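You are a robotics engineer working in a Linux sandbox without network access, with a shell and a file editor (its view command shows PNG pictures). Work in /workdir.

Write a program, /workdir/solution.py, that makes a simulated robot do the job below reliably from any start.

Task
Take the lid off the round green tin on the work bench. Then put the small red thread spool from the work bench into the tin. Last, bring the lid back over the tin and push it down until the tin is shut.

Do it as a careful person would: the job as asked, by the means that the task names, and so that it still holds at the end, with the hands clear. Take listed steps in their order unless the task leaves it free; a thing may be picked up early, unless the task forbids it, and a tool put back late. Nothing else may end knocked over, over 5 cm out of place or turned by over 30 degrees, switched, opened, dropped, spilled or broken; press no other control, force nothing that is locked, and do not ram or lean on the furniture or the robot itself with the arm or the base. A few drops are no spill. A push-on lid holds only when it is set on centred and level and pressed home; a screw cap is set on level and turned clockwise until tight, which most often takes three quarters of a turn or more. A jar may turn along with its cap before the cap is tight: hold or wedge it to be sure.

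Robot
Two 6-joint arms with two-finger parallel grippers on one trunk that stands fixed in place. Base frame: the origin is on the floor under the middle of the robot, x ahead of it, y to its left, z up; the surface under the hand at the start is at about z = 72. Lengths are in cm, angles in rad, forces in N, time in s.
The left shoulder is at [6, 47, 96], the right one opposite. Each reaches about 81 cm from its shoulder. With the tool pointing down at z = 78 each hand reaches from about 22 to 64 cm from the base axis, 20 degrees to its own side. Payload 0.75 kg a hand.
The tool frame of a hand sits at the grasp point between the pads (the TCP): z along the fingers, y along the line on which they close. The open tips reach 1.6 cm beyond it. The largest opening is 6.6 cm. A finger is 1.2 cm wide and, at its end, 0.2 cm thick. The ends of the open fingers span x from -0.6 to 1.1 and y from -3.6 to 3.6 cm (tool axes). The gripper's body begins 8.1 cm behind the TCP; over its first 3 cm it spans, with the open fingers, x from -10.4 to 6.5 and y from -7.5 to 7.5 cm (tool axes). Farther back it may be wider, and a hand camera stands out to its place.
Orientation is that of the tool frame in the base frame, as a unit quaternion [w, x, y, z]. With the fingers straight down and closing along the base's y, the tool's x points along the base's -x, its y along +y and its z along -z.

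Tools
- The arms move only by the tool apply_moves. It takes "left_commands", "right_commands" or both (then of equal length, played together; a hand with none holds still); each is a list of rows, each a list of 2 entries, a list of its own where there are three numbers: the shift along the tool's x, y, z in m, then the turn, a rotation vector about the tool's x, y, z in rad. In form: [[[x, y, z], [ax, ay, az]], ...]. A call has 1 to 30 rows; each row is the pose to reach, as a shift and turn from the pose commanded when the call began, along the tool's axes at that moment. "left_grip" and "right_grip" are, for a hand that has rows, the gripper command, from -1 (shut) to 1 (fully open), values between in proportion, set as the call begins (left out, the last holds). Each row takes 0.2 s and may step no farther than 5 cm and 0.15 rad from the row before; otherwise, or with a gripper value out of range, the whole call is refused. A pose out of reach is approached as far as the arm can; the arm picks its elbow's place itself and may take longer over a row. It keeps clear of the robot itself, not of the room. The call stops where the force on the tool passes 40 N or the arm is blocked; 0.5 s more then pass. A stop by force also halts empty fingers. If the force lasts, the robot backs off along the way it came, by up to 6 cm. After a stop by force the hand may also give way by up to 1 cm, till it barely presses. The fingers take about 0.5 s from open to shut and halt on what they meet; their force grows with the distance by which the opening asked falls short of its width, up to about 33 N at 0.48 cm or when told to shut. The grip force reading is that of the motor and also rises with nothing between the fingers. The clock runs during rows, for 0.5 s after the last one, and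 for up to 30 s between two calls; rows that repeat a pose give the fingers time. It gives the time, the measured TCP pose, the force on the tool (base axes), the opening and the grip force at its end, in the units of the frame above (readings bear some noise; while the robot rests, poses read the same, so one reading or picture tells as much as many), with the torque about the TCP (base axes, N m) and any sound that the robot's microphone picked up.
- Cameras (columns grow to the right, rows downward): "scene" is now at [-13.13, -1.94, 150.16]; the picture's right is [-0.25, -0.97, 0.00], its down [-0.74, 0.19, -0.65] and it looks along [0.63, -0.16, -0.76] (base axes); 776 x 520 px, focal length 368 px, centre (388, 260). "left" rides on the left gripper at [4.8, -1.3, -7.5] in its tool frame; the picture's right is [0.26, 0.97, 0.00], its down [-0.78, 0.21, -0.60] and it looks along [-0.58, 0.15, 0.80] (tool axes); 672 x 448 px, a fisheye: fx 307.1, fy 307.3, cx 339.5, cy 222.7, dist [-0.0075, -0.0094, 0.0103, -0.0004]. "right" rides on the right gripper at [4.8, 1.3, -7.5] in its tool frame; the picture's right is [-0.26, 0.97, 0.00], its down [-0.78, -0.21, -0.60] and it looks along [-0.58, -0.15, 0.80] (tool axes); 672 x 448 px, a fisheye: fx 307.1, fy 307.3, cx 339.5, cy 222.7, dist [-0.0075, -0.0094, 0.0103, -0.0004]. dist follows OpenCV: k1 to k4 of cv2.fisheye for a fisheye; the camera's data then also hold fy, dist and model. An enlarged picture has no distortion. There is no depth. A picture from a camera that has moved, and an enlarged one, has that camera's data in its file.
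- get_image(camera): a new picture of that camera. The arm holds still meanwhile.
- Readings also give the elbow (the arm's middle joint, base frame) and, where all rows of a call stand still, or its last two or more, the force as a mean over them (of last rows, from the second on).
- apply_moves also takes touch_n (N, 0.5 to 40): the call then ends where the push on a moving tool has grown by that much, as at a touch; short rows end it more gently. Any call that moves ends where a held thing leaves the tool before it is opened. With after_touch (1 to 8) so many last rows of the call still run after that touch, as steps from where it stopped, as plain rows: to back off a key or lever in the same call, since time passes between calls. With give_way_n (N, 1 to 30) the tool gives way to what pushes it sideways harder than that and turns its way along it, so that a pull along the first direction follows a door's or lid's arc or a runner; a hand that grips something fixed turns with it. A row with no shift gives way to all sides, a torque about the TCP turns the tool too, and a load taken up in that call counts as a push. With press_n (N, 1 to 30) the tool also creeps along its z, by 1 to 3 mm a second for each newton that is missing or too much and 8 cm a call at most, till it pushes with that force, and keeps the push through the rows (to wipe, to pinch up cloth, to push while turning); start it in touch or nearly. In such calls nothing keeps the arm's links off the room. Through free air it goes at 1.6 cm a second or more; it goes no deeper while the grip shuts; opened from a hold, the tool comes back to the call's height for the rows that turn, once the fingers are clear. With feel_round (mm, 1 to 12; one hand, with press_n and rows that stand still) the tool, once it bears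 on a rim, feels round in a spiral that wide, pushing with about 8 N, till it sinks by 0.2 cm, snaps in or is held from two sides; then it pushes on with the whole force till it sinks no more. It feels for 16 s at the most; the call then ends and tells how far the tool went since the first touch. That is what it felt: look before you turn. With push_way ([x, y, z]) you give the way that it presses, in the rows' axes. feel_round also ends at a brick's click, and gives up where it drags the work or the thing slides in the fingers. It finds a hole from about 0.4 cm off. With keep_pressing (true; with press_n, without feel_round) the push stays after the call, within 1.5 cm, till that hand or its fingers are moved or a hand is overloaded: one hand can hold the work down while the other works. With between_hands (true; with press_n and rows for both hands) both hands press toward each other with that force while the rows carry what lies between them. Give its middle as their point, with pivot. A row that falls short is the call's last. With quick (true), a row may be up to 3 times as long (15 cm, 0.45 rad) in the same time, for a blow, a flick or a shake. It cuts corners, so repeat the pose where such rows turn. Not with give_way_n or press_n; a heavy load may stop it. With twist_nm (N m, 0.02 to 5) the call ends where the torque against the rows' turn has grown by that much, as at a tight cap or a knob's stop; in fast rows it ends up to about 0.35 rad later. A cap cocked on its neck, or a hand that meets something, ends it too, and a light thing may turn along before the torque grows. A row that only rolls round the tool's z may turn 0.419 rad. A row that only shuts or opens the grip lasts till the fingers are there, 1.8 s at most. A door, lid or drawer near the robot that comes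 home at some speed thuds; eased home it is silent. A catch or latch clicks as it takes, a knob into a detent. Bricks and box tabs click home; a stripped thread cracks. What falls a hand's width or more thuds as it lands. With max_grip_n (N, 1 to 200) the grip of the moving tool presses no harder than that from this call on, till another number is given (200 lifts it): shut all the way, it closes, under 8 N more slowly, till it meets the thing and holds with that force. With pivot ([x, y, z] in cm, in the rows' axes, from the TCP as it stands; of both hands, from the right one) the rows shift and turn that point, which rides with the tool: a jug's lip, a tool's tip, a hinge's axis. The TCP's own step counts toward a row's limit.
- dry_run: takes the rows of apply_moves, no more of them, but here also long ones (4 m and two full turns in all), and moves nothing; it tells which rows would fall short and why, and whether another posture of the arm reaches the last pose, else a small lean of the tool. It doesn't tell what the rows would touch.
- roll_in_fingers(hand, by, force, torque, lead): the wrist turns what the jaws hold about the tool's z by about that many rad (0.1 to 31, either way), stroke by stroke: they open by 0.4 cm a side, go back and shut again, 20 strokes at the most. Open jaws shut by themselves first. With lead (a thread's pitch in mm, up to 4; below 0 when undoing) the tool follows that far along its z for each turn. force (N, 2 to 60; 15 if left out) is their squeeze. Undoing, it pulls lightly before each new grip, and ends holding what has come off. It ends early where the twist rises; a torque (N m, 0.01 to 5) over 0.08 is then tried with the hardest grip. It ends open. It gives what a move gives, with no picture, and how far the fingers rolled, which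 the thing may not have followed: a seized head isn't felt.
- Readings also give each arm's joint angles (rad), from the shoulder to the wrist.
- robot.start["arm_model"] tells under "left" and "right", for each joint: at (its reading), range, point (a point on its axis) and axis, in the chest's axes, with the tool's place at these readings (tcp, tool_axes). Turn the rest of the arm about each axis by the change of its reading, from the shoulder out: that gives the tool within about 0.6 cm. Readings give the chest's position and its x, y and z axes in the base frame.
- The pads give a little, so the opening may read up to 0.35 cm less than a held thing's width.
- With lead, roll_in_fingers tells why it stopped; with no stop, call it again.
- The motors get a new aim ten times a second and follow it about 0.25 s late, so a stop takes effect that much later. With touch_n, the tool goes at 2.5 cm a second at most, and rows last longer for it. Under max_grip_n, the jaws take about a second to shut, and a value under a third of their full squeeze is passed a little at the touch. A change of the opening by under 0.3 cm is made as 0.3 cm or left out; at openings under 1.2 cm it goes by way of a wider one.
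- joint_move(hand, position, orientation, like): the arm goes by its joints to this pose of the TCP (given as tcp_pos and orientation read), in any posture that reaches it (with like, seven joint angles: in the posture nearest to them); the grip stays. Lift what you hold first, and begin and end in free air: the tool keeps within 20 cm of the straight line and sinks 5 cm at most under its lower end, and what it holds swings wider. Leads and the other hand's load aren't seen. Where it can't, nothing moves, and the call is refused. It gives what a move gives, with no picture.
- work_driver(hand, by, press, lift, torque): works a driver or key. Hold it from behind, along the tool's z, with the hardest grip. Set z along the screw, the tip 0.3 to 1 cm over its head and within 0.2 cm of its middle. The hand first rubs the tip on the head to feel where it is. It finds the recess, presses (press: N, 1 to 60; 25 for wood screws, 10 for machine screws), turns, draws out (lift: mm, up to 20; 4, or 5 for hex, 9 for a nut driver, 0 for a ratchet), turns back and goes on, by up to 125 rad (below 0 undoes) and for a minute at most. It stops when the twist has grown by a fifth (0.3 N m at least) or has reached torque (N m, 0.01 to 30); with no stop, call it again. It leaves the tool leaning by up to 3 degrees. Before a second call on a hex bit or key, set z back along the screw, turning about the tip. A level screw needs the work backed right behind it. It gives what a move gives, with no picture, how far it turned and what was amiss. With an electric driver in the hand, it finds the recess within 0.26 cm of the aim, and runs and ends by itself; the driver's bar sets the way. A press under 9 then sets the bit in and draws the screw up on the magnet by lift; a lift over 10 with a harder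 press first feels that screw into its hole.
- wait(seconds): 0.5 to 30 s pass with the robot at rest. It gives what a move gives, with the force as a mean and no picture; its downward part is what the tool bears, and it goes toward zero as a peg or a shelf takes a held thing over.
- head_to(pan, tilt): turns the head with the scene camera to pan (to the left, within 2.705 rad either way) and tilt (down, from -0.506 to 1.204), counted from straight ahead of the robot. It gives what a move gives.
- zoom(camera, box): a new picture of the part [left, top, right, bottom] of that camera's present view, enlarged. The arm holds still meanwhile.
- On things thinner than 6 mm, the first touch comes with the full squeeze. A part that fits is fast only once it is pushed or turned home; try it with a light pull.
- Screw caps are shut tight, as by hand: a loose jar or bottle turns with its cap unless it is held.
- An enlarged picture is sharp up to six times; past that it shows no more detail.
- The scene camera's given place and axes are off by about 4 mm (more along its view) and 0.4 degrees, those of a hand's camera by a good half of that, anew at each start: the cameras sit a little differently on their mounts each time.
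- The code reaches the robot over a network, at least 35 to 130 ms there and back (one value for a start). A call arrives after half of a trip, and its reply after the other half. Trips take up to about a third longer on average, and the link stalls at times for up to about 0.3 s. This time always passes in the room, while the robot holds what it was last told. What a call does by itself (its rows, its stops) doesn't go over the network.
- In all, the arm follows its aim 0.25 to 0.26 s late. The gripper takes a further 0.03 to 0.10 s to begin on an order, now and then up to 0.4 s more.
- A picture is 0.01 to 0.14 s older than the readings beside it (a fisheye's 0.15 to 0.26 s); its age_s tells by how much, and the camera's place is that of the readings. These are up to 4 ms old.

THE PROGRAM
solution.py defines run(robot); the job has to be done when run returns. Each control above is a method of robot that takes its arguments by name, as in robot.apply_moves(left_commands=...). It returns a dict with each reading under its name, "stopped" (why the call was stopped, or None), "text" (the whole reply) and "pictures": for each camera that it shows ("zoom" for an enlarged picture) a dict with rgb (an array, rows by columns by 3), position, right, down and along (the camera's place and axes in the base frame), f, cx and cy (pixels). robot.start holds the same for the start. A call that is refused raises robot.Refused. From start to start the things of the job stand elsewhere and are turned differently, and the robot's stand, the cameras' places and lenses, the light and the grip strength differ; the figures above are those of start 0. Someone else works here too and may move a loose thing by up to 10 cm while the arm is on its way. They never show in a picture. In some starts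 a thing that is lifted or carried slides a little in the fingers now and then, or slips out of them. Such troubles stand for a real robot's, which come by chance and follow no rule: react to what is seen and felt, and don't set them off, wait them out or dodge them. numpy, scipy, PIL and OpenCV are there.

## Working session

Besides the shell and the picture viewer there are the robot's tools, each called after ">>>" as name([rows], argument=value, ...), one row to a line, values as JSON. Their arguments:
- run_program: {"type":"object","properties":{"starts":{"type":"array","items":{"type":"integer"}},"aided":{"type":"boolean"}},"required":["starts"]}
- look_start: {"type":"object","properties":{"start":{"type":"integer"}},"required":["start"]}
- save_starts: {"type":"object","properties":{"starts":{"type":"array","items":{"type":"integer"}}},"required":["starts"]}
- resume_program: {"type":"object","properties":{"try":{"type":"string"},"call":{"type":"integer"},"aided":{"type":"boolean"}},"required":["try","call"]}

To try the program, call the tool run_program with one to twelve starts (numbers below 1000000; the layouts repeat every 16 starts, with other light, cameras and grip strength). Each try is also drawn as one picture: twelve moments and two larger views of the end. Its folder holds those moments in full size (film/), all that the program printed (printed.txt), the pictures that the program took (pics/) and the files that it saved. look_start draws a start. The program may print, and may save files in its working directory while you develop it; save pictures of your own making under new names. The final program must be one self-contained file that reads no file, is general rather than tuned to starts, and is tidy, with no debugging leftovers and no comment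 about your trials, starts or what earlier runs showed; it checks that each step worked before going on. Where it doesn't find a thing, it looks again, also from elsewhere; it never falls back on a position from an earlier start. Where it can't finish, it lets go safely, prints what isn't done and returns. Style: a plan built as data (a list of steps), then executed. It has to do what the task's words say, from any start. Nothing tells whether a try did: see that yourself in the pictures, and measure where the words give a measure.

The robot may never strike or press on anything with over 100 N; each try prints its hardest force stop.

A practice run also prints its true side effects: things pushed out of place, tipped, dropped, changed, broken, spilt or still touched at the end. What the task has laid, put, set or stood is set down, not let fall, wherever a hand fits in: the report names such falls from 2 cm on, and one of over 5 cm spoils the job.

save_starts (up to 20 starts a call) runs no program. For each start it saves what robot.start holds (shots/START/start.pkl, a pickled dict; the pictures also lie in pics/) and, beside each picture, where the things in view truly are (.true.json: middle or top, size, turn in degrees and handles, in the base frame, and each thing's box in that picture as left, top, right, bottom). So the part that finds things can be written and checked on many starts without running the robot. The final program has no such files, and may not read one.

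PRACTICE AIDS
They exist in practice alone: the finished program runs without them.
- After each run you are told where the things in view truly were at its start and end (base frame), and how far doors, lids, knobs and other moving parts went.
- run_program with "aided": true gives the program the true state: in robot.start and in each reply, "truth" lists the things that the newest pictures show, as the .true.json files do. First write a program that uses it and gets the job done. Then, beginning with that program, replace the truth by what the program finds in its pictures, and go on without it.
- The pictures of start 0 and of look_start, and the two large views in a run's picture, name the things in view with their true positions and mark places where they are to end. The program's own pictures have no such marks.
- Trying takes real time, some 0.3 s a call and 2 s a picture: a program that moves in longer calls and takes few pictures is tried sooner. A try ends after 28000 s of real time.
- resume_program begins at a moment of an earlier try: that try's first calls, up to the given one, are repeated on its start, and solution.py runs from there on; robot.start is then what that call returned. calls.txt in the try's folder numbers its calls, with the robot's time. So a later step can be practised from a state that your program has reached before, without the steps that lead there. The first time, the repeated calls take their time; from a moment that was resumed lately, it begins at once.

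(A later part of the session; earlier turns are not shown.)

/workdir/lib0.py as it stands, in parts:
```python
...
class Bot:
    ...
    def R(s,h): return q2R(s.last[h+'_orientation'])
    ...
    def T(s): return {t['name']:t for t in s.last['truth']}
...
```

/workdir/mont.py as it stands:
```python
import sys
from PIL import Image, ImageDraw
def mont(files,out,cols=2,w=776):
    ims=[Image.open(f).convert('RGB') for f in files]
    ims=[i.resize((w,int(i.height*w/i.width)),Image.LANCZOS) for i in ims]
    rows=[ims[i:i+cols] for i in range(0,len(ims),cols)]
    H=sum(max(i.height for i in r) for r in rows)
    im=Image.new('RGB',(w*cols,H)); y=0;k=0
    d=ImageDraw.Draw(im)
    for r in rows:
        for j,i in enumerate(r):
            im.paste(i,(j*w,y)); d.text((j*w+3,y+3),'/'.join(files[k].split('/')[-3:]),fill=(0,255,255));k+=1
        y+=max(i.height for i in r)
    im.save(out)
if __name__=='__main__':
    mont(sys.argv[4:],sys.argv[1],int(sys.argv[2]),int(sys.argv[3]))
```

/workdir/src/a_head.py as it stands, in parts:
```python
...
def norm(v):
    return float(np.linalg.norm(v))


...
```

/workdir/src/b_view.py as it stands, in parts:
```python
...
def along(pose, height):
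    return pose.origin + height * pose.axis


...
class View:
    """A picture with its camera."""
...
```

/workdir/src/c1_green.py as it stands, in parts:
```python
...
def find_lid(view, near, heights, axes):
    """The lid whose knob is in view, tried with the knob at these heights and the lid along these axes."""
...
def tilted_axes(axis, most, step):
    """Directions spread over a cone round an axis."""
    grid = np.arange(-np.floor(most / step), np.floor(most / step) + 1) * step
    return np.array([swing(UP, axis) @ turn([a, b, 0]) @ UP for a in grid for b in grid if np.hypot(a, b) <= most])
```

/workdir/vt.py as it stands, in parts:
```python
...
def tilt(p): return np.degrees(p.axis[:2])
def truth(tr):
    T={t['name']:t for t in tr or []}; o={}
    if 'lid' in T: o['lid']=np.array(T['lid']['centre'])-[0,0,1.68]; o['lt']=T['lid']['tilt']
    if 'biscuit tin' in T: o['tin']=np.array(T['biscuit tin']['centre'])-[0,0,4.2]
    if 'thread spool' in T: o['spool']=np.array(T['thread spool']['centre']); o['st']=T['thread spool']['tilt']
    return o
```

```bash
cd /workdir && cat shots/0/pics/000_scene.true.json | head -c 3500; echo; cat t1.py t2.py t3.py; cat exp.py; ls runs/008_start6 runs/008_start6/pics; cat runs/008_start6/printed.txt | cut -c1-260
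```

```text
{"time_s": 0.0, "things": [{"name": "biscuit tin", "centre": [38.2, 0.7, 76.2], "size": [19.6, 19.6, 8.5], "yaw": -90.0, "tilt": 0, "foot_top_z": [72.0, 80.5], "box": [284, 303, 365, 349]}, {"name": "thread spool", "centre": [46.4, 23.2, 74.1], "size": [2.8, 2.8, 4.3], "yaw": 87.0, "tilt": 0, "foot_top_z": [72.0, 76.3], "box": [220, 290, 237, 309]}, {"name": "lid", "centre": [38.2, 0.7, 80.8], "size": [20.2, 20.2, 3.4], "yaw": -90.0, "tilt": 0, "foot_top_z": [79.1, 82.5], "handles": [[38.2, 0.7, 82.0]], "box": [276, 260, 365, 335]}, {"name": "kitchen scale tare button", "centre": [52.7, -22.7, 73.9], "handles": [[52.7, -22.7, 74.1]], "moves": "slides", "axis": [0.0, 0.0, -1.0], "now": -0.0, "shut_open": [0.0, 0.2]}, {"name": "long wound shuttle", "centre": [52.5, 23.8, 72.7], "size": [56.0, 3.8, 1.5], "yaw": -88.0, "tilt": 0, "foot_top_z": [72.0, 73.5], "box": [109, 256, 334, 316]}, {"name": "kitchen scale", "centre": [61.3, -17.1, 72.9], "size": [17.0, 22.0, 1.8], "yaw": -90.0, "tilt": 0, "foot_top_z": [72.0, 73.8], "box": [342, 203, 412, 264]}]}
from vt import *
fs=[]
for run in ('003_start0','004_start2','005_start2','008_start6','008_start13'):
    for i,(tag,p,st,tr) in enumerate(pickle.load(open(f'runs/{run}/log.pkl','rb'))):
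        T=truth(tr)
        if tag in('spool','hand') or 'lid' not in T: continue
        v=View(p); t0=time.time()
        if v.dist is None and v.focal[0]<500: continue
        hand=v.dist is not None
        if hand and tag!='tin': L=find_lid(v,T['lid']+[0,0,3],T['lid'][2]+3.15+np.arange(-1.5,1.6,0.75),tilted_axes(UP,0.15,0.07))
        else: L=fit_lid(v,Pose(T['lid'],UP),1.5)
        N=find_tin(v,T['tin'],3,L.pose if L.score>0.15 else None) if 'tin' in T and (not hand or tag=='tin') else Fit(None,0)
        print(run,i,tag,'hand' if hand else 'scene','lid',round(L.score,2),L.pose and (L.pose.origin-T['lid'],tilt(L.pose),T['lt']),'tin',round(N.score,2),N.pose and N.pose.origin-T['tin'],round(time.time()-t0,1))
        if run=='008_start6' and i>6: fs.append(draw(v,[(L.pose,LID_SHAPE,(255,0,255)),(N.pose,TIN_SHAPE,(0,255,255))],f'/tmp/o{i}.png'))
mont.mont(fs[-4:],'/tmp/m.png',2,776)
from vt import *
def ov(v,f,name):
    c=close_up(v,f.pose.origin,4.6,28); g=np.indices(c.rgb.shape[:2])[::-1].reshape(2,-1).astype(np.float32)
    th,fl=draw_spool(c,f.pose,g,0.7); im=c.rgb.copy(); n=im.shape[0]
    im[(np.abs(fl-.5)<.35).reshape(n,n)]=(0,0,255); im[(np.abs(th-.5)<.35).reshape(n,n)]=(0,255,0)
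    Image.fromarray(im.astype(np.uint8)).save(name); return name
if __name__=='__main__':
  fs=[]
  for run in ('008_start6','008_start13'):
    for i,(tag,p,st,tr) in enumerate(pickle.load(open(f'runs/{run}/log.pkl','rb'))):
        T=truth(tr); v=View(p); t0=time.time()
        if tag=='spool':
            hand=v.dist is not None
            f=find_spool(v,T['spool'],12,1.0 if hand else 0.02,0.08 if hand else 0.01)
            print(run,i,hand,round(f.score,2),f.pose and (f.pose.origin-T['spool'],tilt(f.pose)),round(time.time()-t0,1)); fs.append(ov(v,f,f'/tmp/s{len(fs)}.png'))
        if 0:
            green = ramp(greenness(blur(v.rgb, 1.0)), 0.0, 0.08)
            print(T['tin'], find_tin(v,T['tin'],3)); Image.fromarray(np.dstack([green*255,darkness(v.rgb)*255,green*0]).astype(np.uint8)).save('/tmp/g.png')
  for s in range(16):
    d=pickle.load(open(f'shots/{s}/start.pkl','rb')); T=truth(json.load(open(f'shots/{s}/pics/000_scene.true.json'))['things'])
    v=View(d['pictures']['scene']); t0=time.time(); f=find_spool(v,np.array([42,0,72]),50,0.02,0.01)
    print(s,round(f.score,2),f.pose and (f.pose.origin-T['spool'],tilt(f.pose)),round(time.time()-t0,1))
    if s<5: fs.append(ov(v,f,f'/tmp/s{len(fs)}.png'))
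  mont.mont(fs+["/tmp/fing.png"],'/tmp/m.png',6,256)
from vt import *
L=pickle.load(open('runs/008_start6/log.pkl','rb'))
tag,p,st,tr=L[3]; v=View(p); w,x,y,z=st['left_orientation']; R=Rotation.from_quat([x,y,z,w]).as_matrix(); t=np.array(st['left_tcp_pos'])
xs=np.arange(-3,6,1/30); zs=np.arange(-7,3,1/30)
P=t+np.stack([*np.meshgrid(xs,zs),np.full((len(zs),len(xs)),3.3)],-1)[...,[0,2,1]]@R.T
im=np.clip(v.sample(v.rgb,v.project(P))*1.8,0,255).astype(np.uint8)
im[::30]=(0,160,255); im[:,::30]=(0,160,255); im[210]=(255,0,0); im[:,90]=(255,0,0)
Image.fromarray(im).save('/tmp/fing.png')
for run in ('008_start6','008_start13'):
    for i,(tag,p,st,tr) in enumerate(pickle.load(open(f'runs/{run}/log.pkl','rb'))):
        T=truth(tr); v=View(p)
        if tag in('open','hover','tin'):
            lid=fit_lid(v,Pose(T['lid'],UP)).pose if tag=='hover' else None
            g=place_of_tin(v,T['tin']+[1,2,0],8,lid); print(run,tag,g and g.origin-T['tin'],end=' ')
            for free,rim in ((2,False),(2,True),(3,True),(5,True)):
                f=fit_tin(v,g,free,rim,lid); print('|',round(f.score,2),f.pose.origin-T['tin'],tilt(f.pose) if free==5 else '',end='')
            print()
def run(robot):
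    b=Bot(robot); T=b.T(); k=np.array(T['lid']['centre']); sc=b.pic('scene'); sp=np.array(T['thread spool']['centre'])
    b.go('left',[sp[0],sp[1],88],down(-0.6),step=2); b.pic('left','spool'); b.zoomat(sc,sp,14,'spool')
    b.go('left',[sp[0],sp[1],81],down(-0.6),step=1); b.pic('left','spool')
    b.go('left',[30,30,100],down(-1.57),step=2); b.show('left'); b.zoomat(sc,[30,30,107],70,'hand')
    b.go('right',[k[0]-1,k[1]-1,90],down(),step=2); b.show('right')
    b.go('right',[k[0],k[1],86.5],down(),step=1); b.show('right')
    a,K=quick_knob(b.pic('right')); print(a,K)
    for i in range(5):
        b.go('right',K+[0,0,0.75+(1 if i==0 else 0)],step=0.5,grip=0.3); b.show('right',i)
        a,K=quick_knob(b.pic('right')); print(a,K, 'err',b.pos('right')-K-[0,0,.75])
        if np.linalg.norm(b.pos('right')-K-[0,0,.75])<0.25: break
    b.rel('right',[0,0,0],grip=-1,hold=3); b.show('right','shut'); b.pt()
    for i in range(3):
        b.rel('right',[0,0,2.0],step=0.5); b.show('right','up'); b.pt()
    b.zoomat(sc,[k[0],k[1],79],60,'hover')
    b.rel('right',[-3,-24,0],step=2); b.show('right','side'); b.pt()
    b.zoomat(sc,[k[0],k[1],77],60,'open')
    b.go('left',[k[0]-7,k[1]+10,90],Rot.from_rotvec([0,0,-0.95]).as_matrix()@Rot.from_rotvec([0,-0.4,0]).as_matrix()@DOWN,step=2); b.show('left'); b.pic('left','tin')
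    b.save()
runs/008_start6:
calls.txt
film
film.png
log.pkl
pics
printed.txt
solution.py

runs/008_start6/pics:
000_left.json
000_left.png
000_right.json
000_right.png
000_scene.json
000_scene.png
001_scene.json
001_scene.png
003_left.json
003_left.png
004_zoom.json
004_zoom.png
007_left.json
007_left.png
009_zoom.json
009_zoom.png
013_right.json
013_right.png
015_right.json
015_right.png
018_right.json
018_right.png
021_right.json
021_right.png
023_right.json
023_right.png
026_right.json
026_right.png
032_zoom.json
032_zoom.png
034_zoom.json
034_zoom.png
037_left.json
037_left.png
 left t 8.8 p [30.01 30.08 98.86] rv [ -0.25   1.91 -89.99] F [0.4, -1.4, -9.2] T [-0.12, -0.36, 0.03] o 6.6 0.0 stop None []
 right t 11.0 p [38.49 -8.5  90.45] rv [-0.23  0.11  0.  ] F [-10.6, -13.9, -0.3] T [-0.33, 0.37, 0.04] o 6.6 0.1 stop None []
 right t 12.6 p [39.43 -7.37 86.48] rv [-0.11  0.    0.  ] F [-11.1, -14.7, 0.9] T [-0.31, 0.4, -0.02] o 6.6 0.1 stop None []
[39.55 -7.84 79.86] [39.66 -7.79 81.86]
0 right t 14.6 p [39.87 -7.38 83.99] rv [ 0.46 -0.46 -0.11] F [1.3, 2.7, 6.3] T [-0.3, 0.35, -0.08] o 4.3 0.0 stop None []
[39.53 -7.89 80.01] [39.64 -7.85 82.01] err [0.23 0.47 1.23]
1 right t 16.0 p [39.68 -7.81 82.73] rv [ 0.57 -0.57 -0.11] F [1.7, 3.2, 5.3] T [-0.28, 0.33, -0.06] o 4.3 0.1 stop None []
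[25.03 -5.3  90.27] [33.9  -6.24 92.27] err [  5.78  -1.57 -10.29]
2 right t 21.6 p [33.71 -6.83 90.63] rv [-1.49  0.8   0.11] F [1.3, 0.5, -8.0] T [0.46, -0.18, 0.02] o 4.3 0.1 stop None []
[39.46 -8.05 79.78] [39.47 -7.99 81.78] err [-5.76  1.16  8.1 ]
3 right t 26.6 p [39.47 -7.55 84.69] rv [-0.11 -0.23  0.  ] F [-12.3, -12.9, 2.2] T [-0.35, 0.31, -0.03] o 4.3 0.0 stop None []
[39.54 -7.85 80.01] [39.65 -7.82 82.01] err [-0.18  0.27  1.93]
4 right t 28.3 p [40.02 -7.46 83.02] rv [ 0.34 -0.57 -0.11] F [2.6, 2.7, 5.7] T [-0.34, 0.27, -0.06] o 4.3 0.1 stop None []
[39.62 -7.96 79.99] [39.74 -7.9  81.99] err [0.28 0.44 0.28]
shut right t 30.1 p [40.07 -7.5  82.97] rv [ 0.34 -0.69 -0.11] F [2.2, 2.6, 5.4] T [-0.46, 0.26, 0.02] o 1.99 32.6 stop None []
    truth [('biscuit tin', [39.5, -7.2, 76.2], 0, -87.0), ('thread spool', [35.7, 19.2, 74.1], 0, 26.0), ('lid', [39.5, -7.2, 80.8], 0, -87.0)]
up right t 31.7 p [39.89 -7.75 83.34] rv [-0.57  0.23 -0.11] F [-0.2, 0.5, -6.2] T [0.43, -0.32, -0.03] o 1.99 32.6 stop None ['heard: pop']
    truth [('biscuit tin', [39.3, -7.4, 76.2], 0, -87.0), ('thread spool', [35.7, 19.2, 74.1], 0, 26.0), ('lid', [39.3, -7.5, 81.2], 1, -87.0)]
up right t 33.1 p [39.66 -8.01 84.28] rv [-1.6   1.15 -0.11] F [1.1, 0.8, -9.0] T [0.35, -0.28, 0.04] o 1.99 33.3 stop None []
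    truth [('biscuit tin', [39.1, -7.7, 76.2], 0, -87.0), ('thread spool', [35.7, 19.2, 74.1], 0, 26.0), ('lid', [39.1, -7.8, 82.1], 2, -87.0)]
up right t 34.5 p [39.57 -8.06 86.33] rv [-1.49  1.03 -0.11] F [3.0, 5.6, -9.2] T [0.35, -0.28, -0.02] o 1.99 32.8 stop None []
    truth [('biscuit tin', [39.1, -7.7, 76.2], 0, -87.0), ('thread spool', [35.7, 19.2, 74.1], 0, 26.0), ('lid', [39.0, -7.8, 84.2], 2, -87.0)]
side right t 37.8 p [ 36.75 -31.48  86.87] rv [-0.23  0.92  0.  ] F [12.7, 7.3, -4.8] T [-0.27, 0.36, 0.03] o 1.99 33.1 stop None []
    truth [('biscuit tin', [39.1, -7.7, 76.2], 0, -87.0), ('thread spool', [35.7, 19.2, 74.1], 0, 26.0), ('lid', [36.3, -31.4, 84.6], 1, -87.0)]
 left t 41.5 p [32.76  2.95 90.92] rv [-10.42 -21.92 -53.66] F [-7.1, 14.0, 0.6] T [0.29, 0.26, 0.04] o 6.6 0.1 stop None []
```

View /workdir/start0/pics/000_scene.png

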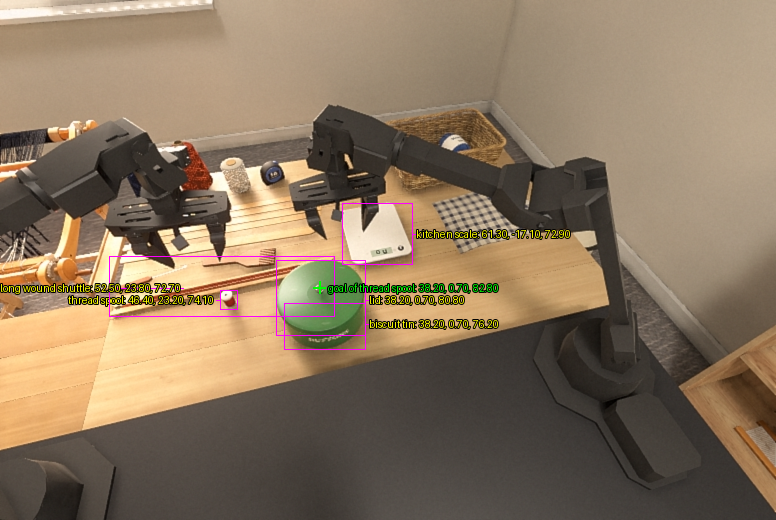

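```bash
cd /workdir && cat > t4.py <<'E'
from vt import *
d=pickle.load(open('shots/0/start.pkl','rb'))
print(d.keys()); print(json.dumps(d['arm_model']['left'])); print({k:v for k,v in d['pictures']['left'].items() if k!='rgb'})
for s in range(16):
    th=json.load(open(f'shots/{s}/pics/000_scene.true.json'))['things']; T=truth(th)
    d=pickle.load(open(f'shots/{s}/start.pkl','rb'))
    L=np.array([6,47]); R=np.array([6,-47])
    print(s,T['tin'][:2],T['spool'][:2],'tin L/R %.0f %.0f spool L/R %.0f %.0f'%(norm(T['tin'][:2]-L),norm(T['tin'][:2]-R),norm(T['spool'][:2]-L),norm(T['spool'][:2]-R)), d['left_tcp_pos'],d['right_tcp_pos'],d['chest position'])
E
python3 t4.py; cut -c1-250 runs/007_start2/printed.txt | head -50
```

```text
dict_keys(['stopped', 'text', 't', 'left_tcp_pos', 'left_orientation', 'left_contact_force', 'left_torque', 'left_opening', 'left_gripper_force', 'left_joint angles', 'left_elbow', 'right_tcp_pos', 'right_orientation', 'right_contact_force', 'right_torque', 'right_opening', 'right_gripper_force', 'right_joint angles', 'right_elbow', 'chest position', 'chest axes', 'head pan, tilt', 'pictures', 'arm_model'])
{"at": [0.8697, 0.08639, 0.0, 1.43449, -0.00017, 1.63345, 0.8683], "range": [[-3.05433, 3.05433], [-1.81514, 1.22173], [0.0, 0.0], [0.03491, 3.10669], [-3.05433, 3.05433], [-1.8326, 2.19911], [-3.05433, 3.05433]], "point": [[6.0, 47.0, -4.81], [6.0, 47.0, 0.0], [6.0, 47.0, 0.0], [11.5, 40.49, 29.37], [24.38, 25.23, 30.37], [30.83, 17.6, 30.87], [30.74, 17.7, 20.4]], "axis": [[0.0, 0.0, -1.0], [0.7641, 0.6451, 0.0], [0.0, 0.0, 0.0], [0.7641, 0.6451, 0.0], [-0.6443, 0.7631, -0.0499], [0.7641, 0.6451, 0.0002], [0.008, -0.0098, 0.9999]], "slides": [false, false, false, false, false, false, false], "tcp": [30.67, 17.79, 10.9], "tool_axes": [[-1.0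, 0.0004, 0.0072], [0.0005, 1.0, 0.0098], [-0.0072, 0.0098, -0.9999]]}
{'position': array([ 25.85,  16.42, 114.44]), 'right': array([-0.26,  0.97,  0.01]), 'down': array([0.78, 0.2 , 0.59]), 'along': array([ 0.57,  0.16, -0.8 ]), 'f': 307.1, 'cx': 339.5, 'cy': 222.7, 'fy': 307.3, 'dist': array([-0.01, -0.01,  0.01, -0.  ]), 'model': 'fisheye', 'age_s': 0.189}
0 [38.2  0.7] [46.4 23.2] tin L/R 56 58 spool L/R 47 81 [30.65, 17.8, 106.9] [34.75, -6.74, 103.82] [-0.01, 0.01, 96.01]
1 [ 46.4 -10.2] [46.2 10.1] tin L/R 70 55 spool L/R 55 70 [28.49, 5.86, 107.35] [29.86, -19.05, 109.41] [0.0, -0.01, 96.0]
2 [39.5 -7.6] [27.9 10.6] tin L/R 64 52 spool L/R 42 62 [33.93, 10.19, 98.99] [25.97, -13.03, 109.42] [0.02, -0.01, 95.98]
3 [43.5 -0.8] [45.8 16.1] tin L/R 61 60 spool L/R 50 75 [37.12, 19.35, 99.1] [34.08, -9.26, 98.93] [0.01, -0.02, 96.0]
4 [40.8 -3.4] [38. 33.] tin L/R 61 56 spool L/R 35 86 [31.11, 17.07, 105.56] [34.77, -6.64, 98.84] [0.01, -0.0, 95.99]
5 [40.8 -3.9] [46.3 19.4] tin L/R 62 55 spool L/R 49 78 [30.86, 17.5, 107.2] [33.44, -11.69, 105.19] [-0.0, 0.01, 96.01]
6 [39.5 -7.4] [35.7 19.2] tin L/R 64 52 spool L/R 41 73 [27.84, 8.36, 107.63] [38.06, -17.3, 99.04] [-0.0, 0.0, 96.01]
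7 [46.4 -7.1] [36.6 19.6] tin L/R 68 57 spool L/R 41 73 [32.42, 14.39, 104.71] [30.88, -17.34, 105.82] [0.0, 0.0, 95.99]
8 [ 41.9 -11.7] [34.6 12.2] tin L/R 69 50 spool L/R 45 66 [34.28, 8.98, 99.03] [36.2, -26.76, 101.75] [-0.0, 0.01, 96.0]
9 [40.9 -0.8] [29.8 16.5] tin L/R 59 58 spool L/R 39 68 [31.12, 17.02, 107.54] [32.84, -13.25, 105.5] [0.0, -0.0, 96.01]
10 [ 45.5 -10.1] [35.8 15. ] tin L/R 69 54 spool L/R 44 69 [34.35, 8.62, 102.14] [31.87, -15.64, 105.19] [0.02, 0.01, 95.99]
11 [37.1 -1.8] [30.  12.1] tin L/R 58 55 spool L/R 42 64 [36.8, 19.88, 104.04] [32.04, -15.13, 101.61] [0.01, -0.01, 96.0]
12 [41.6 -6.5] [44.8 22. ] tin L/R 64 54 spool L/R 46 79 [30.9, 17.3, 108.21] [33.44, -11.61, 105.19] [-0.0, 0.0, 95.99]
13 [40.1 -6.5] [42.6  9.5] tin L/R 63 53 spool L/R 52 67 [33.65, 11.01, 98.95] [31.59, -16.07, 106.94] [-0.0, 0.01, 96.01]
14 [46.5 -7.9] [46.  16.6] tin L/R 68 56 spool L/R 50 75 [27.77, 8.34, 105.2] [33.2, -12.34, 99.09] [0.01, 0.02, 96.0]
15 [38.6 -4.3] [29.2 20.4] tin L/R 61 54 spool L/R 35 71 [32.95, 12.94, 99.09] [32.21, -14.76, 104.1] [-0.01, 0.01, 96.0]
   al r t 27.3 p [40.14 -8.46 86.57] F [2.5, 2.2, 4.5] lead [-1 24  6  0 -1 -6] o 1.99  lid[39.6, -7.9, 84.1]/2 bis[38.9, -8.2, 76.2]/0
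   al r t 28.5 p [39.66 -8.73 85.64] F [2.3, 0.3, 2.9] lead [ 0 24  7  4  5 -6] o 1.99  lid[39.0, -8.1, 83.2]/1 bis[38.9, -8.2, 76.2]/0
   al r t 29.6 p [39.88 -8.88 85.44] F [-12.8, -13.3, -1.0] lead [-4 20 -1  0 -1 -6] o 1.99  lid[39.3, -8.3, 83.0]/1 bis[38.9, -8.2, 76.2]/0
   al r t 30.6 p [39.86 -8.64 85.4 ] F [3.8, 2.8, 4.6] lead [ 5 21  8  5 -4 -6] o 1.99  lid[39.2, -8.1, 83.0]/1 bis[38.9, -8.2, 76.2]/0
   al r t 31.6 p [39.6  -8.69 85.33] F [-0.1, -0.8, 1.9] lead [ 1 23  5  5  2 -4] o 1.99  lid[39.0, -8.1, 82.9]/0 bis[38.9, -8.2, 76.2]/0
(0.2, 0) 0.8 r t 32.8 p [39.76 -8.8  84.85] F [3.1, 1.7, 3.3] lead [ 2 24  4  2 -5 -1] o 1.99  lid[39.1, -8.3, 82.4]/1 bis[38.9, -8.2, 76.2]/0
(0.2, 0) 1.6 r t 34.3 p [39.61 -8.71 83.86] F [3.0, 1.6, 4.6] lead [ 1 25  4  9 -4 -9] o 1.99  lid[39.0, -8.1, 81.4]/0 bis[38.9, -8.2, 76.2]/0
(0.2, 0) 2.2 r t 35.5 p [39.61 -8.6  83.36] F [0.4, 0.5, 5.7] lead [ 0 24  3  3 -6 -4] o 1.99  lid[39.0, -8.0, 80.9]/0 bis[38.9, -8.1, 76.2]/0
(0.2, 0) 2.8 r t 36.7 p [39.57 -8.63 83.22] F [6.3, 6.8, 12.5] lead [-1 36 -1  4 -6 -6] o 1.99  heard: snap lid[38.9, -8.1, 80.8]/0 bis[38.9, -8.1, 76.2]/0
up r t 38.7 p [39.45 -8.81 85.89] F [-1.4, -0.8, -9.3] lead [ -4 -11  -8   4   9  -5] o 1.99  heard: pop lid[38.8, -8.3, 83.5]/1 bis[38.9, -8.2, 76.2]/0
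   al r t 39.8 p [39.7  -8.14 85.65] F [-12.6, -15.2, -0.2] lead [ 2 22  4 -2 -7 -1] o 1.99  lid[39.1, -7.6, 83.2]/0 bis[38.9, -8.2, 76.2]/0
   al r t 40.8 p [39.74 -8.16 85.53] F [-4.3, -3.5, 1.1] lead [-5 20  8  6 -7 -6] o 1.99  lid[39.1, -7.6, 83.1]/0 bis[38.9, -8.2, 76.2]/0
   al r t 41.8 p [39.48 -8.53 85.23] F [0.1, 1.8, 2.1] lead [-2 20  4  2  4 -1] o 1.99  lid[38.8, -8.0, 82.8]/1 bis[38.9, -8.2, 76.2]/0
   al r t 42.8 p [39.7  -8.39 85.34] F [-3.5, -3.9, 1.8] lead [-1 21 -1 -3 -7 -3] o 1.99  lid[39.0, -7.8, 82.9]/0 bis[38.9, -8.2, 76.2]/0
   al r t 43.9 p [39.79 -8.42 85.32] F [2.2, 2.3, 1.8] lead [-1 20  8  6 -5 -6] o 1.99  lid[39.1, -7.9, 82.9]/0 bis[38.9, -8.2, 76.2]/0
(0, 0.3) 0.8 r t 45.1 p [39.83 -8.38 84.67] F [1.9, 4.5, 3.7] lead [-3 24  1  3  3 -3] o 1.99  lid[39.2, -7.8, 82.2]/0 bis[38.9, -8.2, 76.2]/0
(0, 0.3) 1.6 r t 46.5 p [39.94 -8.36 84.  ] F [0.9, 2.3, 4.2] lead [-2 24  6 -6 -6  2] o 1.98  lid[39.2, -7.9, 81.6]/5 bis[38.9, -8.2, 76.2]/0
(0, 0.3) 2.2 r t 47.8 p [39.99 -8.38 83.96] F [0.8, 0.0, 13.9] lead [-1 36  4 -2 -6 -9] o 1.98  lid[39.2, -7.9, 81.6]/5 bis[38.9, -8.2, 76.2]/0
(0, 0.3) 2.8 r t 49.5 p [39.99 -8.37 83.96] F [-1.3, -3.7, 18.0] lead [  6  46   8  -1 -19 -10] o 1.98  lid[39.2, -7.9, 81.6]/5 bis[38.9, -8.2, 76.2]/0
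up r t 51.1 p [39.48 -8.59 85.69] F [0.4, -0.7, -9.4] lead [  3 -13  -8  -1   9  -3] o 1.98  lid[38.7, -8.1, 83.3]/6 bis[38.8, -8.2, 76.2]/0
   al r t 52.2 p [39.29 -8.47 85.56] F [15.2, 17.0, -4.5] lead [  1 -17   8   0  -9   1] o 1.98  lid[38.5, -8.0, 83.2]/5 bis[38.8, -8.2, 76.2]/0
   al r t 53.2 p [39.15 -8.51 85.24] F [3.6, 5.0, 3.5] lead [-5 24  0  2  3 -6] o 1.98  lid[38.4, -8.0, 82.9]/4 bis[38.8, -8.2, 76.2]/0
   al r t 54.2 p [39.13 -8.88 85.34] F [-13.0, -14.3, -1.2] lead [-4 22 -4 -4 -3 -3] o 1.98  lid[38.4, -8.4, 82.9]/4 bis[38.8, -8.2, 76.2]/0
   al r t 55.3 p [39.01 -8.49 85.4 ] F [-11.0, -14.1, 1.0] lead [ 1 22 -2  6 -7  0] o 1.98  lid[38.3, -8.0, 83.0]/4 bis[38.8, -8.2, 76.2]/0
   al r t 56.3 p [39.19 -8.47 85.41] F [1.3, 2.8, 4.0] lead [-3 22  8 -1 -1 -6] o 1.98  lid[38.5, -8.0, 83.0]/3 bis[38.8, -8.2, 76.2]/0
(-0.4, 0) 0.8 r t 57.5 p [39.32 -8.42 84.75] F [-11.4, -13.9, 1.0] lead [ 4 20 -4 -1 -6 -4] o 1.98  lid[38.7, -8.0, 82.4]/4 bis[38.8, -8.2, 76.2]/0
(-0.4, 0) 1.6 r t 58.9 p [39.27 -8.28 84.19] F [3.4, 2.9, 4.0] lead [  4  25  12   5 -10  -2] o 1.97  lid[38.7, -7.8, 81.8]/4 bis[38.8, -8.2, 76.2]/0
(-0.4, 0) 2.2 r t 60.4 p [39.27 -8.14 83.98] F [-1.4, 2.5, 10.6] lead [-6 32 10 -1 -6 -4] o 1.97  lid[38.7, -7.7, 81.6]/5 bis[38.8, -8.2, 76.2]/0
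(-0.4, 0) 2.8 r t 62.0 p [39.29 -8.12 83.97] F [-12.1, -10.4, 12.8] lead [ -6  40  15 -11 -21  11] o 1.97  lid[38.7, -7.7, 81.6]/5 bis[38.8, -8.2, 76.2]/0
up r t 63.6 p [39.39 -8.61 86.31] F [4.7, 5.3, -8.4] lead [ -3 -12  -3  -3   5   1] o 1.97  lid[38.8, -8.2, 83.9]/6 bis[38.8, -8.2, 76.2]/0
   al r t 64.8 p [39.32 -8.89 85.55] F [4.1, 3.7, 4.2] lead [-5 24  4  2 -4 -6] o 1.97  lid[38.7, -8.5, 83.2]/6 bis[38.8, -8.2, 76.2]/0
   al r t 65.9 p [39.48 -9.05 85.53] F [-2.0, -0.3, 2.7] lead [-3 24  3 -6 -3 -4] o 1.97  lid[38.9, -8.6, 83.2]/6 bis[38.8, -8.2, 76.2]/0
   al r t 66.9 p [39.57 -9.12 85.48] F [1.9, 2.5, 5.7] lead [-2 24  8 -2 -4  2] o 1.97  lid[38.9, -8.7, 83.1]/5 bis[38.8, -8.2, 76.2]/0
   al r t 67.9 p [39.47 -9.2  85.39] F [-12.6, -14.2, 0.4] lead [-1 21 -4 -2  0 -4] o 1.97  lid[38.8, -8.8, 83.0]/5 bis[38.8, -8.2, 76.2]/0
   al r t 69.0 p [39.57 -9.1  85.27] F [-11.6, -13.8, 2.3] lead [ 1 17  2 -2 -9  2] o 1.98  lid[38.9, -8.7, 82.9]/4 bis[38.8, -8.2, 76.2]/0
(0, -0.5) 0.8 r t 70.2 p [39.8  -8.85 84.71] F [1.8, 1.8, 6.6] lead [ 1 18 17 -2 -5  5] o 1.98  lid[39.1, -8.3, 82.4]/1 bis[38.8, -8.2, 76.2]/0
(0, -0.5) 1.6 r t 71.6 p [39.67 -8.9  83.79] F [3.3, 4.0, 4.5] lead [-1 24  4 -3  6 -2] o 1.99  lid[38.9, -8.3, 81.5]/5 bis[38.8, -8.2, 76.2]/0
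(0, -0.5) 2.2 r t 72.9 p [39.45 -8.99 83.25] F [-3.6, -1.9, 3.7] lead [-6 25 -1 -5 12 -2] o 1.99  lid[38.8, -8.4, 80.9]/0 bis[38.8, -8.4, 76.2]/0
(0, -0.5) 2.8 r t 74.1 p [39.75 -8.7  83.1 ] F [-15.0, -15.7, 8.3] lead [ -5  23  10  -8 -12  10] o 1.99  heard: snap lid[39.1, -8.2, 80.8]/0 bis[39.1, -8.2, 76.2]/0
up r t 76.1 p [39.8  -9.28 85.52] F [-0.8, -0.7, -9.6] lead [ -1 -24  -1  -2   2   6] o 1.99  heard: pop lid[39.1, -8.8, 83.2]/1 bis[39.1, -8.3, 76.2]/0
   al r t 77.1 p [40.43 -8.79 85.28] F [-14.6, -13.8, -1.1] lead [-5 22 -8 -1  7 -1] o 1.99  lid[39.8, -8.3, 83.0]/1 bis[39.1, -8.3, 76.2]/0
   al r t 78.2 p [40.69 -8.49 85.2 ] F [-6.2, -6.6, 1.1] lead [-4 16  3  4 -2  0] o 1.99  lid[40.1, -7.9, 82.9]/0 bis[39.1, -8.3, 76.2]/0
   al r t 79.2 p [40.54 -8.77 85.1 ] F [13.3, 15.8, -5.3] lead [ -4 -24   8  -6   3  -3] o 1.99  lid[39.9, -8.3, 82.8]/1 bis[39.1, -8.3, 76.2]/0
(0.7, 0) 0.8 r t 80.4 p [40.62 -8.97 84.22] F [2.6, 3.0, 5.4] lead [ 0 26 -7 -3  4 -1] o 1.99  lid[39.9, -8.4, 81.9]/4 bis[39.1, -8.3, 76.2]/0
(0.7, 0) 1.6 r t 81.7 p [40.6  -8.83 84.01] F [-12.6, -17.6, 7.6] lead [ 6 29 -9  4 -9  0] o 1.99  lid[39.8, -8.3, 81.7]/6 bis[39.1, -8.3, 76.2]/0
(0.7, 0) 2.2 r t 83.1 p [40.83 -8.59 83.93] F [-7.2, -9.6, 11.5] lead [ 6 38 -8  3 -5  1] o 2.0  lid[40.0, -8.0, 81.7]/6 bis[39.2, -8.1, 76.2]/0
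(0.7, 0) 2.8 r t 85.0 p [40.87 -8.6  83.86] F [3.0, 2.3, 20.1] lead [ 6 51  4  3 -7  6] o 2.0  lid[40.0, -8.0, 81.7]/6 bis[39.2, -8.1, 76.2]/0
up r t 86.6 p [40.25 -8.88 85.26] F [-0.5, -0.1, -10.0] lead [  3 -19  -8  -2   9   0] o 2.0  lid[39.4, -8.4, 83.1]/8 bis[39.1, -8.2, 76.2]/0
```

```bash
cd /workdir && cat > t1.py <<'E'
from vt import *
for run in ('003_start0','004_start2','005_start2','008_start6','008_start13'):
    for i,(tag,p,st,tr) in enumerate(pickle.load(open(f'runs/{run}/log.pkl','rb'))):
        T=truth(tr)
        if tag in('spool','hand','tin') or 'lid' not in T: continue
        v=View(p); t0=time.time()
        hand=v.dist is not None
        if hand: L=find_lid(v,T['lid']+[0,0,3],T['lid'][2]+3.15+np.arange(-1.5,1.6,0.75),tilted_axes(UP,0.15,0.07))
        else: L=find_lid(v,T['lid']+[0,0,3],np.arange(75.15,90,1.18),tilted_axes(UP,0.5,0.1))
        ex=''
        if hand and L.pose:
            w,x,y,z=st['right_orientation']; R=Rotation.from_quat([x,y,z,w]).as_matrix(); ex=(R.T@(along(L.pose,KNOB_HEIGHT)-st['right_tcp_pos']), st['right_opening'])
        print(run,i,tag,'hand' if hand else 'scene%d'%v.focal[0],'lid',round(L.score,2),L.pose and (L.pose.origin-T['lid'],tilt(L.pose),T['lt']),ex,round(time.time()-t0,1))
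E
python3 t1.py 2>&1 | sed 's/array//g'
```

```text
003_start0 0 z100 hand lid 0.69 (([-0.61, -1.1 ,  0.27]), ([2.15, 0.34]), 0) (([-0.6 ,  1.24, 18.97]), 6.6) 0.4
003_start0 1 z95 hand lid 0.62 (([-0.33, -0.84,  0.52]), ([2.  , 0.25]), 0) (([ 0.02, -0.6 , 11.65]), 6.6) 0.4
003_start0 2 z90 hand lid 0.54 (([-0.1 , -0.64,  0.92]), ([2.3, 0.1]), 0) (([-0.06, -0.74,  7.  ]), 6.6) 0.4
003_start0 3 z87 hand lid 0.5 (([-0.1 , -0.66,  0.58]), ([2.51, 0.62]), 0) (([ 0.02, -0.81,  5.03]), 6.6) 0.4
003_start0 4 z85 hand lid 0.42 (([ 0.02, -0.69,  0.51]), ([2.4 , 0.72]), 0) (([-0.  , -0.61,  2.25]), 6.6) 0.4
003_start0 5  scene1595 lid 0.33 (([ 0.35,  0.25, -0.85]), ([-8.8 ,  0.22]), 0)  0.5
004_start2 0  hand lid 0.48 (([ 0.8 , -0.46,  0.05]), ([0.21, 2.49]), 0) (([-0.82, -0.41,  3.74]), 6.6) 0.5
004_start2 1  hand lid 0.45 (([ 0.77, -0.56,  0.2 ]), ([0.17, 2.58]), 0) (([ 0.13, -0.61,  2.11]), 4.3) 0.6
004_start2 2  hand lid 0.43 (([ 0.75, -0.5 ,  0.23]), ([0.46, 2.29]), 0) (([-0.11, -0.01,  0.78]), 4.3) 0.6
004_start2 3  scene2061 lid 0.5 (([ 0.36,  0.06, -0.49]), ([ 0.16, -0.09]), 0)  0.5
004_start2 4  hand lid 0.4 (([ 0.68, -0.35,  0.25]), ([0.14, 2.76]), 0) (([-0.04,  0.32,  0.75]), 1.99) 0.5
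004_start2 5  scene2061 lid 0.5 (([ 0.38,  0.13, -0.46]), ([ 0.12, -0.1 ]), 0)  0.6
004_start2 6  scene1546 lid 0.51 (([ 0.34,  0.03, -0.46]), ([0.72, 1.  ]), 1)  0.6
004_start2 7  scene1546 lid 0.49 (([ 0.29,  0.04, -0.45]), ([0.94, 1.19]), 2)  0.5
004_start2 8  scene1546 lid 0.66 (([ 0.26,  0.01, -0.49]), ([0.97, 1.2 ]), 2)  0.5
004_start2 9  hand lid 0.4 (([ 0.66, -0.44,  0.27]), ([1.17, 3.77]), 2) (([-0.02,  0.3 ,  0.71]), 1.99) 0.4
005_start2 0  scene356 lid 0.45 (([ 5.71, -1.57, -6.43]), ([-5.38, -3.57]), 2)  0.5
005_start2 1  scene1855 lid 0.48 (([ 0.34,  0.09, -0.45]), ([-0.94, -0.85]), 1)  0.4
005_start2 2  scene1855 lid 0.52 (([ 0.33,  0.1 , -0.42]), ([-0.58, -0.61]), 1)  0.4
005_start2 3  scene1855 lid 0.31 (([ 0.17,  0.16, -0.73]), ([-7.97,  1.53]), 0)  0.7
005_start2 4  scene1855 lid 0.46 (([ 0.34,  0.09, -0.5 ]), ([ 0.09, -0.16]), 0)  0.5
005_start2 5  scene1855 lid 0.53 (([ 0.31,  0.14, -0.49]), ([ 0.1 , -0.17]), 0)  0.5
008_start6 0  scene351 lid 0.68 (([ 1.05, -0.99, -2.13]), ([-5.76,  2.01]), 0)  0.5
008_start6 5  hand lid 0.5 (([ 0.18, -0.38, -0.53]), ([1.29, 0.21]), 0) (([-0.32, -0.39,  4.74]), 6.6) 0.5
008_start6 6  hand lid 0.43 (([ 0.2 , -0.45, -0.42]), ([1.18, 0.18]), 0) (([ 0.13, -0.47,  2.13]), 4.3) 0.5
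008_start6 7  hand lid 0.42 (([ 0.26, -0.46, -0.38]), ([1.06, 0.09]), 0) (([-0.13, -0.05,  0.84]), 4.3) 0.4
008_start6 8  hand lid 0.68 (([ 0.04, -0.58, -0.46]), ([1.85, 0.32]), 0) (([-6.05, -0.91,  8.76]), 4.3) 0.4
008_start6 9  hand lid 0.46 (([ 0.2 , -0.41, -0.4 ]), ([1.17, 0.15]), 0) (([-0.28, -0.25,  2.83]), 4.3) 0.4
008_start6 10  hand lid 0.42 (([ 0.31, -0.51, -0.44]), ([1.12, 0.17]), 0) (([ 0.16, -0.45,  1.19]), 4.3) 0.5
008_start6 11 hover scene1523 lid 0.42 (([ 0.73, -0.91, -0.96]), ([0.41, 1.86]), 2)  0.4
008_start6 12 open scene1523 lid 0.0 None  0.2
008_start13 0  scene331 lid 0.68 (([ 0.26, -0.19, -0.84]), ([-3.65,  2.03]), 0)  0.3
008_start13 5  hand lid 0.47 (([ 0.02,  0.07, -0.28]), ([-0.66,  0.97]), 0) (([0.07, 0.05, 4.41]), 6.59) 0.3
008_start13 6  hand lid 0.4 (([-0.1 ,  0.02, -0.19]), ([-0.69,  1.03]), 0) (([ 0.37, -0.26,  2.27]), 4.29) 0.3
008_start13 7  hand lid 0.4 (([-0.2 ,  0.06, -0.19]), ([-0.81,  0.91]), 0) (([-0.05, -0.1 ,  0.95]), 4.29) 0.3
008_start13 8 hover scene1438 lid 0.43 (([ 0.53, -0.33, -0.47]), ([0.93, 1.69]), 2)  0.3
008_start13 9 open scene1438 lid 0.0 None  0.1
```

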